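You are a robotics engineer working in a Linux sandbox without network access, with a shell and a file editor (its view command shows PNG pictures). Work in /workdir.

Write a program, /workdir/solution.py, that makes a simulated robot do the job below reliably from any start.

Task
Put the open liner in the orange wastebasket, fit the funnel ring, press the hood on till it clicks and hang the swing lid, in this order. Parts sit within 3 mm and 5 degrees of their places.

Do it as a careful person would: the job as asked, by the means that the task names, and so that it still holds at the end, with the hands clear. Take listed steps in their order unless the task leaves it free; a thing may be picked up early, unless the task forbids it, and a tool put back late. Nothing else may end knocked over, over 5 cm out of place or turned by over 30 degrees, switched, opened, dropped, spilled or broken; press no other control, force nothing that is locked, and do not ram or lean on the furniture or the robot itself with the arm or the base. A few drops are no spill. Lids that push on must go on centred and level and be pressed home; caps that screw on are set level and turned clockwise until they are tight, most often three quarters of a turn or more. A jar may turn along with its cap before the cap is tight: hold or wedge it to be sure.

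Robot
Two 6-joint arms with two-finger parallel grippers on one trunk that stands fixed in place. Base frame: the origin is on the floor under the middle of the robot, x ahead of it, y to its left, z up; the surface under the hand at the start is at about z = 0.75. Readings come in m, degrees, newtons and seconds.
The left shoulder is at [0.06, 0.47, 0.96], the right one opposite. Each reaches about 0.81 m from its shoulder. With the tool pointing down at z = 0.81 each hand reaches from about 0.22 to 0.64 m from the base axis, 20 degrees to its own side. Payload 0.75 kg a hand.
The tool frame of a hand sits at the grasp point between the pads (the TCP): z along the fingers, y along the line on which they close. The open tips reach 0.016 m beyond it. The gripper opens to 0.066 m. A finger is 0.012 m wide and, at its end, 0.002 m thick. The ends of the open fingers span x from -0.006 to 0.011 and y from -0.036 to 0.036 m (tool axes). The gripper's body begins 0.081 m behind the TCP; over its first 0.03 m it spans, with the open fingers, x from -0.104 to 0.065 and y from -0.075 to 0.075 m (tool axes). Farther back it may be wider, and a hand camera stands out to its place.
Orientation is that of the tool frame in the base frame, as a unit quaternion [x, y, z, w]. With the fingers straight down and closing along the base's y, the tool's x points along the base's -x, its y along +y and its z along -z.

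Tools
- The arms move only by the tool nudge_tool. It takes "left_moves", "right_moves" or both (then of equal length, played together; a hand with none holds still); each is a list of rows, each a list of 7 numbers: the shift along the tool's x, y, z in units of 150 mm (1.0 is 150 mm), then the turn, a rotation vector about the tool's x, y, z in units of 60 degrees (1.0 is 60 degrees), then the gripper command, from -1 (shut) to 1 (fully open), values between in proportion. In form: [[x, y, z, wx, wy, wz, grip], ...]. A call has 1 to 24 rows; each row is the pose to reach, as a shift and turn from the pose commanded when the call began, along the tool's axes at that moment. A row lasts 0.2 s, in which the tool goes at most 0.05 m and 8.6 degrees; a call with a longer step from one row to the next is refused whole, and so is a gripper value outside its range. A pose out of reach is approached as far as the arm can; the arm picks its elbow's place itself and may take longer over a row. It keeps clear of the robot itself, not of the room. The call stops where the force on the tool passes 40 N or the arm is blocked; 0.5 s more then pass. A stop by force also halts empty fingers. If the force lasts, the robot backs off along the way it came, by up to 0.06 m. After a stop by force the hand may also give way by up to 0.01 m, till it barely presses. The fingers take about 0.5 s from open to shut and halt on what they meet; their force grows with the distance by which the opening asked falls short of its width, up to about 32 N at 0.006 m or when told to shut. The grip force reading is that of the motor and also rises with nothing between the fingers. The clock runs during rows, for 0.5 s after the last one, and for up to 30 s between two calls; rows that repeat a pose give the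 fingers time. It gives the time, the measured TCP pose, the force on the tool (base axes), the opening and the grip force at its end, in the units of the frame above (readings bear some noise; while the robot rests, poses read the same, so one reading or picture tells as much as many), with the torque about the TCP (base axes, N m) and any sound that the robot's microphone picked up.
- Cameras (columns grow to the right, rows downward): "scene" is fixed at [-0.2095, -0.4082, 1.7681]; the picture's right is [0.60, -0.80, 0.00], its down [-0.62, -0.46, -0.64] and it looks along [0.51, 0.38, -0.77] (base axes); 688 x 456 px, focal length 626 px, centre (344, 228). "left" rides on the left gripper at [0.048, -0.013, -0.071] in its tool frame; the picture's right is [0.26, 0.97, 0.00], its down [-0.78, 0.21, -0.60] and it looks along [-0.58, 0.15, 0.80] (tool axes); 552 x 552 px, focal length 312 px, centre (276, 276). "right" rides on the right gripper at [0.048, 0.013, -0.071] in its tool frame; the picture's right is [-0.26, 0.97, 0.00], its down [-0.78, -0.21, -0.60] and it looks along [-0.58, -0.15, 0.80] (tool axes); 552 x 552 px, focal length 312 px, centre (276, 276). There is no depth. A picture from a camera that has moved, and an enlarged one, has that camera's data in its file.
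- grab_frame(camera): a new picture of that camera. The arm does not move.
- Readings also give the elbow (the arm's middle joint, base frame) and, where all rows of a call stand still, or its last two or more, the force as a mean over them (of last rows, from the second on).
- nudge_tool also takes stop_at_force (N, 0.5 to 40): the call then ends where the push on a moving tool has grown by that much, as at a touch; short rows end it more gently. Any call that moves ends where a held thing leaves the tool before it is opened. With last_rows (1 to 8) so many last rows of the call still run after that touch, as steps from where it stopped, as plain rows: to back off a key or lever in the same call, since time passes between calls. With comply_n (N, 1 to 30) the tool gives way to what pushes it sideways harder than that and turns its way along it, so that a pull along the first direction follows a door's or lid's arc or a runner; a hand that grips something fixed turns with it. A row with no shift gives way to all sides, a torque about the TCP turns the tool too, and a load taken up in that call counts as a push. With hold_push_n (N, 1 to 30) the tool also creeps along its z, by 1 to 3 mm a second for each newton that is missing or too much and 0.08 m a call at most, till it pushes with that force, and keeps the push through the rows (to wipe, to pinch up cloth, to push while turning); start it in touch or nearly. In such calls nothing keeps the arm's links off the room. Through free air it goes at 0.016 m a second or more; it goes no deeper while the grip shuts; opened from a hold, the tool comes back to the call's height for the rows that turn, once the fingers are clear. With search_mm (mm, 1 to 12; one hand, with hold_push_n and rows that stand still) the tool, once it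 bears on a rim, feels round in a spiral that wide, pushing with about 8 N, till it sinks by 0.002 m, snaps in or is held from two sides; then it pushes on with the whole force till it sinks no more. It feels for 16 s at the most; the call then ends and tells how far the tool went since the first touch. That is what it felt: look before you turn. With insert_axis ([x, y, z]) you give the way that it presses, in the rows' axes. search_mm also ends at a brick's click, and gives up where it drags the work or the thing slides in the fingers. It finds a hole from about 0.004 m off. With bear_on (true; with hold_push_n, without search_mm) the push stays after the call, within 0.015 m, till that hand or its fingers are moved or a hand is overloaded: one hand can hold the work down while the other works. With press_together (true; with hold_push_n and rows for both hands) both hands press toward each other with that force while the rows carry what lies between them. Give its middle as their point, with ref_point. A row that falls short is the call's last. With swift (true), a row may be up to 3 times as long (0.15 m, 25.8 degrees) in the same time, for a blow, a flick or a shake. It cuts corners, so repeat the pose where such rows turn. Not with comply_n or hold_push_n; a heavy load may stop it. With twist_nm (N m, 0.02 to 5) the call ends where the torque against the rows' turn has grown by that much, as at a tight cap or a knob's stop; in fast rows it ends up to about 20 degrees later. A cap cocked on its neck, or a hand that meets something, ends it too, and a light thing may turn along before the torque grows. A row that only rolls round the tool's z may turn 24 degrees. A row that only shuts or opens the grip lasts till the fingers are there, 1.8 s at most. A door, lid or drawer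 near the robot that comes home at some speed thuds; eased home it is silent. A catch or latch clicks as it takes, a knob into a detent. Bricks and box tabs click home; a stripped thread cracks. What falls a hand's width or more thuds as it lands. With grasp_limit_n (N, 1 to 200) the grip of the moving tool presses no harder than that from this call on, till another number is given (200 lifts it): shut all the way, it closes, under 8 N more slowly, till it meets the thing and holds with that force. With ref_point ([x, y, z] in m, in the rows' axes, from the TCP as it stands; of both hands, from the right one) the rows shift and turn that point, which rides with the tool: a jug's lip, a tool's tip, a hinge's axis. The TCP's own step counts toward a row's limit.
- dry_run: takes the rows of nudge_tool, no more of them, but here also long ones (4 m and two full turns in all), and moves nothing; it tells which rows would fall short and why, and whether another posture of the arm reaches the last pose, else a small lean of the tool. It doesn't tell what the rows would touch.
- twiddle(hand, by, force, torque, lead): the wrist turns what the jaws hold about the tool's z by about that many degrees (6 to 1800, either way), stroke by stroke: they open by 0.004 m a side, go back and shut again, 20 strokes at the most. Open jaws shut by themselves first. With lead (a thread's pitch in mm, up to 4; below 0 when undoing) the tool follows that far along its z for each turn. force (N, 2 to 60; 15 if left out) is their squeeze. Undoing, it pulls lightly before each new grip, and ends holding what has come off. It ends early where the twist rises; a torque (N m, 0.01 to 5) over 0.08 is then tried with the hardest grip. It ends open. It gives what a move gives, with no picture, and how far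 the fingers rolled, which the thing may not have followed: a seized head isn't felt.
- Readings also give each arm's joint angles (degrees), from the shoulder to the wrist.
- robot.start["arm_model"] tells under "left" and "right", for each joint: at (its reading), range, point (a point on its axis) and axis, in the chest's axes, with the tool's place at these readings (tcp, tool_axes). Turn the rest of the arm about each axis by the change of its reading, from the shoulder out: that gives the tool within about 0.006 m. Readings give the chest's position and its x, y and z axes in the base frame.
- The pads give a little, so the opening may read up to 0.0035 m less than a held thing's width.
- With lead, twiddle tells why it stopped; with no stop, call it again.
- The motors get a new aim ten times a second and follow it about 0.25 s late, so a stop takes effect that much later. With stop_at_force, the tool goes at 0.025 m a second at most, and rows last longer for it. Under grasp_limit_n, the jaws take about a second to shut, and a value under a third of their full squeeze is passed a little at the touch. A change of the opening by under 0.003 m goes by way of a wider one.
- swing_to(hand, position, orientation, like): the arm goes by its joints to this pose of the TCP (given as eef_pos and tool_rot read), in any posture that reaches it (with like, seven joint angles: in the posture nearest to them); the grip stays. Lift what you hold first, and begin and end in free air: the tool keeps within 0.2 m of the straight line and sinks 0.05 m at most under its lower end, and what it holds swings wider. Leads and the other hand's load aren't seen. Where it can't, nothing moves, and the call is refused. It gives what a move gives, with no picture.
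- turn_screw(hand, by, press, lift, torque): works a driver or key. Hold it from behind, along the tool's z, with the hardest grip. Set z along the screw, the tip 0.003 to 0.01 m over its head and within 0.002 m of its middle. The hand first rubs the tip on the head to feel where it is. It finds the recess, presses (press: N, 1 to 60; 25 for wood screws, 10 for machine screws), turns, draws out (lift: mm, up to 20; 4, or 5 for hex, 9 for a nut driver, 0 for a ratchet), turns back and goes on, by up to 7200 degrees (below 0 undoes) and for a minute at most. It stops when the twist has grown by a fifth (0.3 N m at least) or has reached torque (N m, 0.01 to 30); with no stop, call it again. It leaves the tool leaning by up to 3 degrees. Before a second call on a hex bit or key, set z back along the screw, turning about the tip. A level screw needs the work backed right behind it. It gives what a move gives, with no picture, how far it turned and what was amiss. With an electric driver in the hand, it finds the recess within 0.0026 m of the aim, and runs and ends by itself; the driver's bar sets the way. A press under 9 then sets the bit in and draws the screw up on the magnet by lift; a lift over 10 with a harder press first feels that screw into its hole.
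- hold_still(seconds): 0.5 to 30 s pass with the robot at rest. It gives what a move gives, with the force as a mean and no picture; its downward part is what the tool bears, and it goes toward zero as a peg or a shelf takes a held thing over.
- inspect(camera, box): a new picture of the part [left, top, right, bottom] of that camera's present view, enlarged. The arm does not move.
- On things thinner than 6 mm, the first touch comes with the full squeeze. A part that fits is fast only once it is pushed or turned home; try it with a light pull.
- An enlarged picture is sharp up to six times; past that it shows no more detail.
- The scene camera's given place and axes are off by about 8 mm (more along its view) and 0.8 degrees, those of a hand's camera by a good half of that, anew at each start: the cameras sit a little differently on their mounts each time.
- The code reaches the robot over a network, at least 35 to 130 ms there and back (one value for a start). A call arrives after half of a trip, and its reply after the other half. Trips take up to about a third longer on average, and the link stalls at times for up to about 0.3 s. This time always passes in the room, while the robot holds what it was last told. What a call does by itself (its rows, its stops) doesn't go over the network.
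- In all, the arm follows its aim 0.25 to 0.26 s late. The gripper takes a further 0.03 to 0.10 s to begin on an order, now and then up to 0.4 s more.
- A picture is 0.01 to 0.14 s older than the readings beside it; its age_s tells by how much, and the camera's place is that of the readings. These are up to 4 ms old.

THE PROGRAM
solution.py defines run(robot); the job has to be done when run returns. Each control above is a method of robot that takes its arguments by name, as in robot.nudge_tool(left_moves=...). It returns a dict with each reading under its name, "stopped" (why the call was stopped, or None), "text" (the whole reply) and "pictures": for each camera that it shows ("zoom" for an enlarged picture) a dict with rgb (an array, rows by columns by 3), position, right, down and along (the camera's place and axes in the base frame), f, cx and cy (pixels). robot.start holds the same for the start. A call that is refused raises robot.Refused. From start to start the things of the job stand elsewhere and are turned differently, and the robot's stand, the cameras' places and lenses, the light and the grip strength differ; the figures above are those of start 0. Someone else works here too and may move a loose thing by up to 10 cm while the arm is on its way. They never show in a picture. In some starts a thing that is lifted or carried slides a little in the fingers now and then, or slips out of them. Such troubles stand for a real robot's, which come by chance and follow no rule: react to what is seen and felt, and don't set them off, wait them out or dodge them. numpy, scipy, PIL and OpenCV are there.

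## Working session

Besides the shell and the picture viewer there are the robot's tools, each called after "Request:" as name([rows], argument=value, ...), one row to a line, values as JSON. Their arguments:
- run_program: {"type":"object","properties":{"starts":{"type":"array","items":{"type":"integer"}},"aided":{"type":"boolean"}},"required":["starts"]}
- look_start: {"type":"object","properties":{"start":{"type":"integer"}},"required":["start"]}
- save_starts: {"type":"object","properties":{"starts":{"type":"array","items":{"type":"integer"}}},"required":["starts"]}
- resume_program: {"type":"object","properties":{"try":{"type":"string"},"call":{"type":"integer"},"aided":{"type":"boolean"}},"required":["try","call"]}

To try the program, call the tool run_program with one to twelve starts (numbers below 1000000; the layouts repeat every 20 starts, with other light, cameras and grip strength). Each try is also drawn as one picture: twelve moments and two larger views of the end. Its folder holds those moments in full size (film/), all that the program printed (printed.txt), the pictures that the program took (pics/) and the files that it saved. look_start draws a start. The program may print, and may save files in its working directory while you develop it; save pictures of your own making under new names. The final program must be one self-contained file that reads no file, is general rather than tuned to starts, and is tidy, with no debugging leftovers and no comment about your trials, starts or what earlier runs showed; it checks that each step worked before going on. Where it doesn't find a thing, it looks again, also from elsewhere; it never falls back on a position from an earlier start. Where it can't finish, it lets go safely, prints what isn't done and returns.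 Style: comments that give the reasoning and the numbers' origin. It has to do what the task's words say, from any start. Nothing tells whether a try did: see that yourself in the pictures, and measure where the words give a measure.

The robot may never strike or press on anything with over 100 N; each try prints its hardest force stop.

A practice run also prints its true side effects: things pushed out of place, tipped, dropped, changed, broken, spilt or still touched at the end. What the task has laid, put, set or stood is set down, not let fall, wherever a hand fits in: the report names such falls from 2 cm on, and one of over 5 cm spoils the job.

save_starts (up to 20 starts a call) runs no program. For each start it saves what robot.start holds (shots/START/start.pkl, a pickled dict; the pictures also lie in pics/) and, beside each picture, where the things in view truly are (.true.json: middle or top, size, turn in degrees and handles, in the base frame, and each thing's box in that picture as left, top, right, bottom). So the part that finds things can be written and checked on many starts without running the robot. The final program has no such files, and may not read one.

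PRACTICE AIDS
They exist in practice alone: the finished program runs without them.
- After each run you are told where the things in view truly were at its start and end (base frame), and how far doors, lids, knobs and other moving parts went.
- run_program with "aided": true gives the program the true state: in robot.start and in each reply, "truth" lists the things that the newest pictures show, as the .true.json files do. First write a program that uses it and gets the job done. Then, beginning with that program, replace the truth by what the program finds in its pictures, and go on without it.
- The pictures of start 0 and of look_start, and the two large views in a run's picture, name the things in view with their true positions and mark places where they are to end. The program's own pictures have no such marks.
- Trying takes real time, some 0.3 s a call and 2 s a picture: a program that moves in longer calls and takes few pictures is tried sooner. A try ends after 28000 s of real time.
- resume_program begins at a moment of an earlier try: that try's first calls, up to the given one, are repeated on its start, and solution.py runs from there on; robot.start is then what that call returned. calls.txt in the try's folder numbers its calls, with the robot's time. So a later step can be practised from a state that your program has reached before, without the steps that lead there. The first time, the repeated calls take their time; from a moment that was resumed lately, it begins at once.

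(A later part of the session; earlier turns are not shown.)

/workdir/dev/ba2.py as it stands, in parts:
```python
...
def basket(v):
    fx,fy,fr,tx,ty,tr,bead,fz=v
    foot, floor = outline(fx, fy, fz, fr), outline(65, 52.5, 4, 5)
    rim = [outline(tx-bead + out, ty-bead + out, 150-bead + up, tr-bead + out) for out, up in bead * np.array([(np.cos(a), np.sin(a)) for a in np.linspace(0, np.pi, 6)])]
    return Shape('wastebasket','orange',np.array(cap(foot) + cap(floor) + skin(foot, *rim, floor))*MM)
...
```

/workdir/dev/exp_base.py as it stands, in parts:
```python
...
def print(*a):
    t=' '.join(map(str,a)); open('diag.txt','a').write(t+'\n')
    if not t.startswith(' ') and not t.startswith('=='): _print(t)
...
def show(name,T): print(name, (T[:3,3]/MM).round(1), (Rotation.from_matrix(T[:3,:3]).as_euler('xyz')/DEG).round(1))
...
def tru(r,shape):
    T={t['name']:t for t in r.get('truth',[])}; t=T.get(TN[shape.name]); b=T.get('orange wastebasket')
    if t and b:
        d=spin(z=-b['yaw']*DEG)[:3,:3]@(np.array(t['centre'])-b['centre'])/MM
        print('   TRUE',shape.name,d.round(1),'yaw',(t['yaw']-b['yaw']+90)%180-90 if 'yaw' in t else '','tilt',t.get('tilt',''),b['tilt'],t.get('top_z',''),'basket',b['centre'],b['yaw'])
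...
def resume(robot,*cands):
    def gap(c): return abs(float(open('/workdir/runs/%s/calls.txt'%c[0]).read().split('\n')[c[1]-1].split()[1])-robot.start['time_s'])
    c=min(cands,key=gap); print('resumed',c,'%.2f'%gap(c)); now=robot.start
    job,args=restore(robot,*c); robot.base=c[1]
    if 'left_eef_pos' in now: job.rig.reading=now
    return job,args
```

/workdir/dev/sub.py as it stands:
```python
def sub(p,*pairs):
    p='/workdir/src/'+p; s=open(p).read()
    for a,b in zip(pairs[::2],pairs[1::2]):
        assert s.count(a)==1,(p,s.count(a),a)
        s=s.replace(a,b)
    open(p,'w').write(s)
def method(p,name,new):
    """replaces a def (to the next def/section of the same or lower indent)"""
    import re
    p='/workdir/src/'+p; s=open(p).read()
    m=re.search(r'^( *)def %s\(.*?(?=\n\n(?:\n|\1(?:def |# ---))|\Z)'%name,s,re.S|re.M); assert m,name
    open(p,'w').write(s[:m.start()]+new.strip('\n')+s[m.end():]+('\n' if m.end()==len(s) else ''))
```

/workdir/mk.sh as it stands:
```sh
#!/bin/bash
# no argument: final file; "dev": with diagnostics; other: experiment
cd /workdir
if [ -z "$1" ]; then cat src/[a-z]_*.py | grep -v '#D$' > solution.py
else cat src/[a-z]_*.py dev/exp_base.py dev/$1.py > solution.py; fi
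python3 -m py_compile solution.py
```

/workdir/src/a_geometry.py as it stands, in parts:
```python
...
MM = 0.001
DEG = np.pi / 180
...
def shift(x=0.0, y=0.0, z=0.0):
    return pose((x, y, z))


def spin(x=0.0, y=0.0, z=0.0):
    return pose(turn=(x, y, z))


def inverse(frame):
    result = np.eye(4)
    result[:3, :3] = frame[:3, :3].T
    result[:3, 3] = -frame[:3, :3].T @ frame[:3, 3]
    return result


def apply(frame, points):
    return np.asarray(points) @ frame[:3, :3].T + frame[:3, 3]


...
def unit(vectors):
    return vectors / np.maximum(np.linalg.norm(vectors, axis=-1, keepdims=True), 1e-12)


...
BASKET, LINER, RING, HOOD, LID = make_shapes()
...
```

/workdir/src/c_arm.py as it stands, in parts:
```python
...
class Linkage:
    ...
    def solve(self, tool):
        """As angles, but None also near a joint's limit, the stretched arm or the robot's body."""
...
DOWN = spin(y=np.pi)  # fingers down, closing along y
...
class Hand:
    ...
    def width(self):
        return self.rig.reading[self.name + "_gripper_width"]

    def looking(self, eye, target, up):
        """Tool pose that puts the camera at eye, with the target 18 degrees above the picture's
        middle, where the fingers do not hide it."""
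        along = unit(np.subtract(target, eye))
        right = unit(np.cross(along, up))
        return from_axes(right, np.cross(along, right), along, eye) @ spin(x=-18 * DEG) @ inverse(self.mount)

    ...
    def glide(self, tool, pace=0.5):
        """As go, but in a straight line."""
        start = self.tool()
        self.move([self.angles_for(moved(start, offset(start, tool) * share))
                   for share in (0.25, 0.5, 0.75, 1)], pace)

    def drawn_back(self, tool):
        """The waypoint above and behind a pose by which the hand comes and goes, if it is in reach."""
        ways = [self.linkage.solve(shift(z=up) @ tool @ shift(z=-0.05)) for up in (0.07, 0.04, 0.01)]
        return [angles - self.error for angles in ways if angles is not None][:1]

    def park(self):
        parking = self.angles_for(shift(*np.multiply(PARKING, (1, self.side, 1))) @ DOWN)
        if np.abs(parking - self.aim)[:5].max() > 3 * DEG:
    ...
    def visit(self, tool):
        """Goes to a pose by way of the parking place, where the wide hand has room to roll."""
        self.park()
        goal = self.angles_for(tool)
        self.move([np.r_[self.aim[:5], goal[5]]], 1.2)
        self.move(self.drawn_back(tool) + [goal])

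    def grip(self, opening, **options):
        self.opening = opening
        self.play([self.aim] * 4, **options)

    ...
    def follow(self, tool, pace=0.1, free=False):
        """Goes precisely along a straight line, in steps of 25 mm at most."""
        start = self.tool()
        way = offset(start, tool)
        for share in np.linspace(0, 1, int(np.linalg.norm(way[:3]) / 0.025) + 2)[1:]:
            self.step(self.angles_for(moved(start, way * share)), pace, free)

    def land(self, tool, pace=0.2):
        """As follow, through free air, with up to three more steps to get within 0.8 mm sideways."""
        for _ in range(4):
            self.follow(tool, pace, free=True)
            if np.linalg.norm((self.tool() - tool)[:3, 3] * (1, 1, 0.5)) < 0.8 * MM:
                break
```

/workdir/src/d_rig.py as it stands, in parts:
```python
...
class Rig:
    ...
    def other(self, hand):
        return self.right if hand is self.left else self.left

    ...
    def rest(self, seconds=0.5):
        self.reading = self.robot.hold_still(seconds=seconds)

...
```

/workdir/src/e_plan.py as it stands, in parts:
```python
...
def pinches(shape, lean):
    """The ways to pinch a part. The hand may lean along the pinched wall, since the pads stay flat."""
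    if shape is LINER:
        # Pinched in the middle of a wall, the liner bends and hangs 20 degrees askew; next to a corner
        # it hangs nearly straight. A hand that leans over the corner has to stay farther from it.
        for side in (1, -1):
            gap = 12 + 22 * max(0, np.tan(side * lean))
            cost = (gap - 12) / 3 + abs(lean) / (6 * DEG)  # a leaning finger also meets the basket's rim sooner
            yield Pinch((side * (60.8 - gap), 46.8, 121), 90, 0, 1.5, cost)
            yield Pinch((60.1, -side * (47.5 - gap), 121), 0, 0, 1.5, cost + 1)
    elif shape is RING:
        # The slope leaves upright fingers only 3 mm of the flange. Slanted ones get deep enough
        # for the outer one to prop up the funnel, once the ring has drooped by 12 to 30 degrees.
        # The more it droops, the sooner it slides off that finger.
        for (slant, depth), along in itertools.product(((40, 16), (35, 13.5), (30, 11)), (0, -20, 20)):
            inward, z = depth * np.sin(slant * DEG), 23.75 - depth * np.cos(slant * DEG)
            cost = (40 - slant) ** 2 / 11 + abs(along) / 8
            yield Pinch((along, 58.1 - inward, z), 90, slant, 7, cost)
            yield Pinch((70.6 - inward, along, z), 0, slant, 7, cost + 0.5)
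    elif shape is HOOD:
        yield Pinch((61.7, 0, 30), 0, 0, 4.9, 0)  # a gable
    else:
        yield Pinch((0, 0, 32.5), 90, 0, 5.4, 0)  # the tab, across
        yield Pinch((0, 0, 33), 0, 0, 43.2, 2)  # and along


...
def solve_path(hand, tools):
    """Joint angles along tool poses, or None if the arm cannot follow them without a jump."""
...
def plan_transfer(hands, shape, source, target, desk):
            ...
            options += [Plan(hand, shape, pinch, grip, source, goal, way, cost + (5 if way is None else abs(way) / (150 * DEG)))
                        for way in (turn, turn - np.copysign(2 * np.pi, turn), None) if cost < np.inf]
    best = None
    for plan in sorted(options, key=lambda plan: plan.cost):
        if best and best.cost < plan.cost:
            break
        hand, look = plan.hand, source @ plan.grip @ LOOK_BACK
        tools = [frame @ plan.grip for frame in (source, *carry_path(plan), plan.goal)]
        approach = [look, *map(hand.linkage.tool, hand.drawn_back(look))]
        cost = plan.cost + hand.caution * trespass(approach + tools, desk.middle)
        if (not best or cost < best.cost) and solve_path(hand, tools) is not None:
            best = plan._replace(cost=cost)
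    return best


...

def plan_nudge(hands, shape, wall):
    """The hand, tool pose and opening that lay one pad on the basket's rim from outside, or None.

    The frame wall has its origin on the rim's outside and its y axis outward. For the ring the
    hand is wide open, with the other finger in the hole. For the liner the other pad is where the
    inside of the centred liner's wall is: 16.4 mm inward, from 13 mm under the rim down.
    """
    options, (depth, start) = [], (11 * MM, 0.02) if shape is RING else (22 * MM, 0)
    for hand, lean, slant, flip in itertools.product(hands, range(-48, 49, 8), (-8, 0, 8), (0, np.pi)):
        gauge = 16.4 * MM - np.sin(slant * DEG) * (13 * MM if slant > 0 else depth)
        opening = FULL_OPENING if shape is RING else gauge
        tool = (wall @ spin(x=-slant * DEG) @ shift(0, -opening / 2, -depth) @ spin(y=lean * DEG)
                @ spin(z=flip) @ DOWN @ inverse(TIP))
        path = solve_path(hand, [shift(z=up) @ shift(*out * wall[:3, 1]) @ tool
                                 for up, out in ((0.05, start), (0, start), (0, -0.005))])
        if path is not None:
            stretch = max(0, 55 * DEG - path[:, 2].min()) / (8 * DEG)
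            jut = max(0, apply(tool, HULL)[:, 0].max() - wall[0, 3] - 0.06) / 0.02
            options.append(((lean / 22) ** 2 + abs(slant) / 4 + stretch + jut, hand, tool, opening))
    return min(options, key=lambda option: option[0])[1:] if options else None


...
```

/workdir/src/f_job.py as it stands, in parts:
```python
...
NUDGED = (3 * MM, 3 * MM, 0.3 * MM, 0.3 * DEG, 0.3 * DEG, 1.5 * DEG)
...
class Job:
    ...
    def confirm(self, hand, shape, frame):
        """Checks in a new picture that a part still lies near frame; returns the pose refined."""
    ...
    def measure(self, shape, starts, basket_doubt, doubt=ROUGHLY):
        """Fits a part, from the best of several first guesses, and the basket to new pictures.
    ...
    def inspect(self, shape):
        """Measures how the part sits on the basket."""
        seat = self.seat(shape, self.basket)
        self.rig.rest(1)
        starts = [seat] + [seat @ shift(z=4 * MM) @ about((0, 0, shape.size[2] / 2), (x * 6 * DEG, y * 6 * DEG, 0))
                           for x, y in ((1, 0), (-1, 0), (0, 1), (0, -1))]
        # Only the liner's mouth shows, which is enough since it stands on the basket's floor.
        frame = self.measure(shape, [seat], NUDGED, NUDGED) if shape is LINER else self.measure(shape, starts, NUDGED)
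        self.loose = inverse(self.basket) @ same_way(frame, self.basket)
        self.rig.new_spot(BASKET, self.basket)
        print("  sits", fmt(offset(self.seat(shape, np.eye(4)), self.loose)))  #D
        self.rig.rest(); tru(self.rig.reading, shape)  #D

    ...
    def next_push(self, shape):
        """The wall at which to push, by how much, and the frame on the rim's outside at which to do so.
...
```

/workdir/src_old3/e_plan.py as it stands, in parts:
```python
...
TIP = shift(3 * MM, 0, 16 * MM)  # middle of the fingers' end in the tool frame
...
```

```bash
cd /workdir/dev; cat > ed.py <<'E'
from sub import *
method('c_arm.py','drawn_back','''
    def drawn_back(self, tool):
        """The waypoint over a pose, and nearer to the shoulder, by which the hand comes and goes, if it is in reach."""
        homeward = 0.03 * unit((self.linkage.base - tool)[:2, 3])
        ways = [self.linkage.solve(shift(*homeward, up) @ tool) for up in (0.11, 0.07, 0.04)]
        return [angles - self.error for angles in ways if angles is not None][:1]
''')
sub('e_plan.py','''def plan_nudge(''','''def plan_overhead(hand, target):
    """The tool pose from which the hand's camera looks down on a point most steeply, or None."""
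    homeward = np.arctan2(*(hand.linkage.base[:3, 3] - target)[1::-1])
    for elevation, up in itertools.product(range(85, 40, -10), (1, -1)):
        eye = (shift(*target) @ spin(z=homeward) @ spin(y=-elevation * DEG) @ shift(x=0.28))[:3, 3]
        tool = hand.looking(eye, target, (0, 0, up))
        if hand.linkage.solve(tool) is not None:
            return tool
    return None


def plan_nudge(''')
sub('f_job.py','''        # Only the liner's mouth shows, which is enough since it stands on the basket's floor.
        frame = self.measure(shape, [seat], NUDGED, NUDGED) if shape is LINER else self.measure(shape, starts, NUDGED)
''','''        if shape is LINER:
            # It stands on the basket's floor, and only from above does its whole mouth show.
            view = plan_overhead(self.observer, apply(self.basket, (0, 0, 0.14)))
            self.posts = self.posts if view is None else [(view, None)]
            frame = self.measure(shape, [seat], NUDGED, NUDGED)
        else:
            frame = self.measure(shape, starts, NUDGED)
''')
E
python3 ed.py; cat > exp13.py <<'E'
def T(job,shape,label):
    job.rig.rest(); print('  --',label); tru(job.rig.reading,shape)
def tool_at(job,quarter,depth,slant,inset,opening):
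    rim=job.basket@spin(z=quarter*np.pi/2)@shift(0,np.roll(BASKET.size[:2],quarter)[1],.1487); opts=[]
    for hand,lean,flip in itertools.product(job.rig.hands,range(-40,41,8),(0,np.pi)):
        tool=rim@spin(x=-slant*DEG)@shift(0,-inset,-depth)@spin(y=lean*DEG)@spin(z=flip)@DOWN@inverse(TIP)
        p=solve_path(hand,[shift(z=depth+.03)@tool,tool])
        if p is not None: opts.append((abs(lean)+max(0,55*DEG-p[:,2].min())/DEG,hand,tool))
    c,hand,tool=min(opts,key=lambda o:o[0]); print('  tool',hand.name,c)
    job.rig.other(hand).park(); hand.opening=opening; hand.visit(shift(z=depth+.025)@tool)
    frame=job.basket@job.loose
    return hand,job.confirm(hand,LINER,frame)@inverse(frame)@tool
def leave(job,hand,up):
    hand.follow(shift(z=.02)@hand.tool()); T(job,LINER,'left'); hand.glide(shift(z=up)@hand.tool(),.3); hand.park(); job.inspect(LINER)
def deep(job):
    q,e,_=job.next_push(LINER); print('== deep',q,e)
    hand,tool=tool_at(job,q,.055,-8,.012+.002,.05); hand.land(tool,.2); T(job,LINER,'in')
    for w in (40,34,28,24,20,16):
        hand.grip(w*MM); T(job,LINER,'w %d'%w)
    hand.grip(.05); T(job,LINER,'open'); leave(job,hand,.05)
def lift(job):
    q,_,_=job.next_push(LINER); e=-(spin(z=-q*np.pi/2)@job.loose)[1,3]; w=np.roll(LINER.size[:2],q)[1]; print('== lift',q,e)
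    hand,tool=tool_at(job,q,.0205,0,np.roll(BASKET.size[:2],q)[1]-w+.7*MM+e,8*MM); hand.land(tool,.2); T(job,LINER,'in')
    hand.grip(0); T(job,LINER,'shut %s'%hand.width()); t0=hand.tool(); h=e*(2*w-3*MM)/.128
    hand.land(shift(z=h)@t0,.1); T(job,LINER,'up %.1f %s'%(h/MM,(inverse(job.basket)[:3,:3]@(hand.tool()-t0)[:3,3]/MM).round(1)))
    hand.grip(hand.width()+3*MM); T(job,LINER,'open'); leave(job,hand,.02)
def main(robot):
    job,_=resume(robot,('033_start125',K125))
    for h in job.rig.hands: h.caution=1
    job.inspect(LINER); deep(job); lift(job); lift(job)
E
grep "@" ../runs/033_start125/diag.txt | head -6
```

```text
  @ 16 complete
  @ 23 pick
  @ 49 insert
  @ 90 release
  @ 94 inspect
  @ 120 inspect
```

```bash
cd /workdir; sed -i 's/K125/94/' dev/exp13.py; ./mk.sh exp13
```

```text
(no output)
```

Request:
resume_program(try="033_start125", call=94, aided=true)

```text
start 125: the program ran to its end; ended at 402 s after 102 calls; force stops 0; side effects: none; picture: runs/034_start125/film.png
truly, at the start (base frame, m): open liner middle [0.42, 0.105, 0.808]; funnel ring middle [0.53, -0.297, 0.762], turned -60.0 degrees; swing lid middle [0.404, 0.283, 0.772], turned -82.0 degrees; basket hood middle [0.441, -0.502, 0.778], turned 81.0 degrees; orange wastebasket middle [0.463, -0.069, 0.825], turned 132.0 degrees
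truly, at the end (base frame, m): open liner middle [0.466, -0.067, 0.812]; desk bin top [0.467, -0.067, 0.754], turned 136.0 degrees; funnel ring middle [0.53, -0.297, 0.762], turned -60.0 degrees; swing lid middle [0.404, 0.283, 0.772], turned -82.0 degrees; basket hood middle [0.441, -0.502, 0.778], turned 81.0 degrees; orange wastebasket middle [0.467, -0.067, 0.825], turned 136.0 degrees; paper cup middle [0.72, 0.02, 0.806], turned -90.0 degrees
truly, parts that move: spray bottle trigger turns from 0 (shut) to 20 (open) degrees: -0 at the start, -0 to -0 on the way, -0 at the end
resumed ('033_start125', 94) 0.00
cpu 4
```

```bash
cd /workdir; grep -v "@\|tint" runs/034_start125/diag.txt | cut -c1-170
```

```text
resumed ('033_start125', 94) 0.00
  fit 1 of 1 0.65/96 0.98/176 cam [0.9 2.3 0.4 | 0.3 0.1 -0.1] basket [-2.4 3.5 -0.0 | 0.0 0.1 0.5]
  sits [5.3 -8.3 0.0 | 0.1 -0.1 -1.1]
   TRUE liner [  3.8  -6.2 -13. ] yaw  tilt  0 0.886 basket [0.462, -0.069, 0.825] 133.0
== deep 0 0.009241903005252766
  tool right 2.2315219097832117
  confirm 0.88/95 [1.2 -0.6 -0.7 | 0.1 0.1 -0.1]
  -- in
   TRUE liner [  3.8  -6.2 -13. ] yaw  tilt  0 0.886 basket [0.462, -0.069, 0.825] 133.0
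  -- w 40
   TRUE liner [  3.8  -6.2 -13. ] yaw  tilt  0 0.886 basket [0.462, -0.069, 0.825] 133.0
  -- w 34
   TRUE liner [  3.8  -6.2 -13. ] yaw  tilt  0 0.886 basket [0.462, -0.069, 0.825] 133.0
  -- w 28
   TRUE liner [  4.4  -4.1 -13. ] yaw  tilt  0 0.886 basket [0.462, -0.069, 0.825] 133.0
  -- w 24
   TRUE liner [  3.6  -2.  -13. ] yaw  tilt  0 0.886 basket [0.462, -0.069, 0.825] 133.0
  -- w 20
   TRUE liner [  4.9   0.9 -13. ] yaw  tilt  0 0.886 basket [0.462, -0.069, 0.825] 133.0
  -- w 16
   TRUE liner [  5.6   3.  -13. ] yaw  tilt  0 0.886 basket [0.462, -0.069, 0.825] 133.0
  -- open
   TRUE liner [  5.6   3.  -13. ] yaw  tilt  0 0.886 basket [0.462, -0.069, 0.825] 133.0
  -- left
   TRUE liner [  5.6   3.  -13. ] yaw  tilt  0 0.886 basket [0.462, -0.069, 0.825] 133.0
  resync [-1.63592366  0.14999008 -0.19191739  0.07533875  0.41727529 -1.06397164]
  fit 1 of 1 0.73/130 1.00/153 cam [3.9 1.7 0.4 | 0.5 -0.1 -0.1] basket [-1.8 -2.0 0.0 | 0.0 -0.0 -0.1]
  sits [5.7 3.1 -0.1 | 0.0 0.2 -0.2]
   TRUE liner [  5.6   3.  -13. ] yaw  tilt  0 0.886 basket [0.462, -0.069, 0.825] 133.0
== lift 1 0.005743151576831528
  tool right 11.853107553911865
  confirm 1.00/90 [2.8 0.3 -0.3 | -0.2 0.1 -0.1]
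  -- in
   TRUE liner [  5.7   2.8 -13. ] yaw  tilt  0 0.886 basket [0.466, -0.067, 0.825] 135.0
  -- shut 0.0
   TRUE liner [  5.7   2.7 -13. ] yaw  tilt  0 0.886 basket [0.466, -0.066, 0.825] 136.0
  -- up 5.3 [  7.9   2.1 -13.9]
   TRUE liner [  5.7   2.7 -13. ] yaw  tilt  0 0.886 basket [0.467, -0.067, 0.825] 136.0
  -- open
   TRUE liner [  5.7   2.7 -13. ] yaw  tilt  0 0.886 basket [0.467, -0.067, 0.825] 136.0
  -- left
   TRUE liner [  5.7   2.7 -13. ] yaw  tilt  0 0.886 basket [0.467, -0.067, 0.825] 136.0
  fit 1 of 1 0.96/75 0.98/133 cam [1.8 3.0 0.7 | 0.3 0.0 1.6] basket [-3.0 -2.5 0.0 | 0.1 0.1 1.4]
  sits [7.1 3.0 -0.0 | -0.0 -0.1 -0.4]
   TRUE liner [  5.7   2.7 -13. ] yaw  tilt  0 0.886 basket [0.467, -0.067, 0.825] 136.0
== lift 1 0.007084318565565572
  tool right 14.267075379588734
  resync [ 2.58554265 -0.33237829  0.66412762 -0.03741595 -0.3674472   1.92611199]
  confirm 0.92/95 [2.0 -1.3 -1.0 | 0.4 0.6 0.4]
  -- in
   TRUE liner [  5.7   2.7 -13. ] yaw  tilt  0 0.886 basket [0.467, -0.067, 0.825] 136.0
  -- shut 0.0014
   TRUE liner [  6.4   2.  -13. ] yaw  tilt  0 0.886 basket [0.467, -0.067, 0.825] 136.0
  -- up 6.6 [ 0.4 -0.4  7. ]
   TRUE liner [ 3.5  0.6 -9. ] yaw  tilt  0 0.893 basket [0.467, -0.067, 0.825] 136.0
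  -- open
   TRUE liner [  0.7   0.7 -13. ] yaw  tilt  0 0.887 basket [0.467, -0.067, 0.825] 136.0
  -- left
   TRUE liner [  0.7   0.7 -13. ] yaw  tilt  0 0.886 basket [0.467, -0.067, 0.825] 136.0
  fit 1 of 1 0.79/99 0.97/126 cam [1.2 1.3 0.2 | 0.2 0.4 0.8] basket [-0.1 -0.9 0.1 | 0.0 0.1 1.0]
  sits [0.8 1.0 -0.1 | -0.0 -0.2 -1.0]
   TRUE liner [  0.7   0.7 -13. ] yaw  tilt  0 0.886 basket [0.467, -0.067, 0.825] 136.0
cpu 4
```

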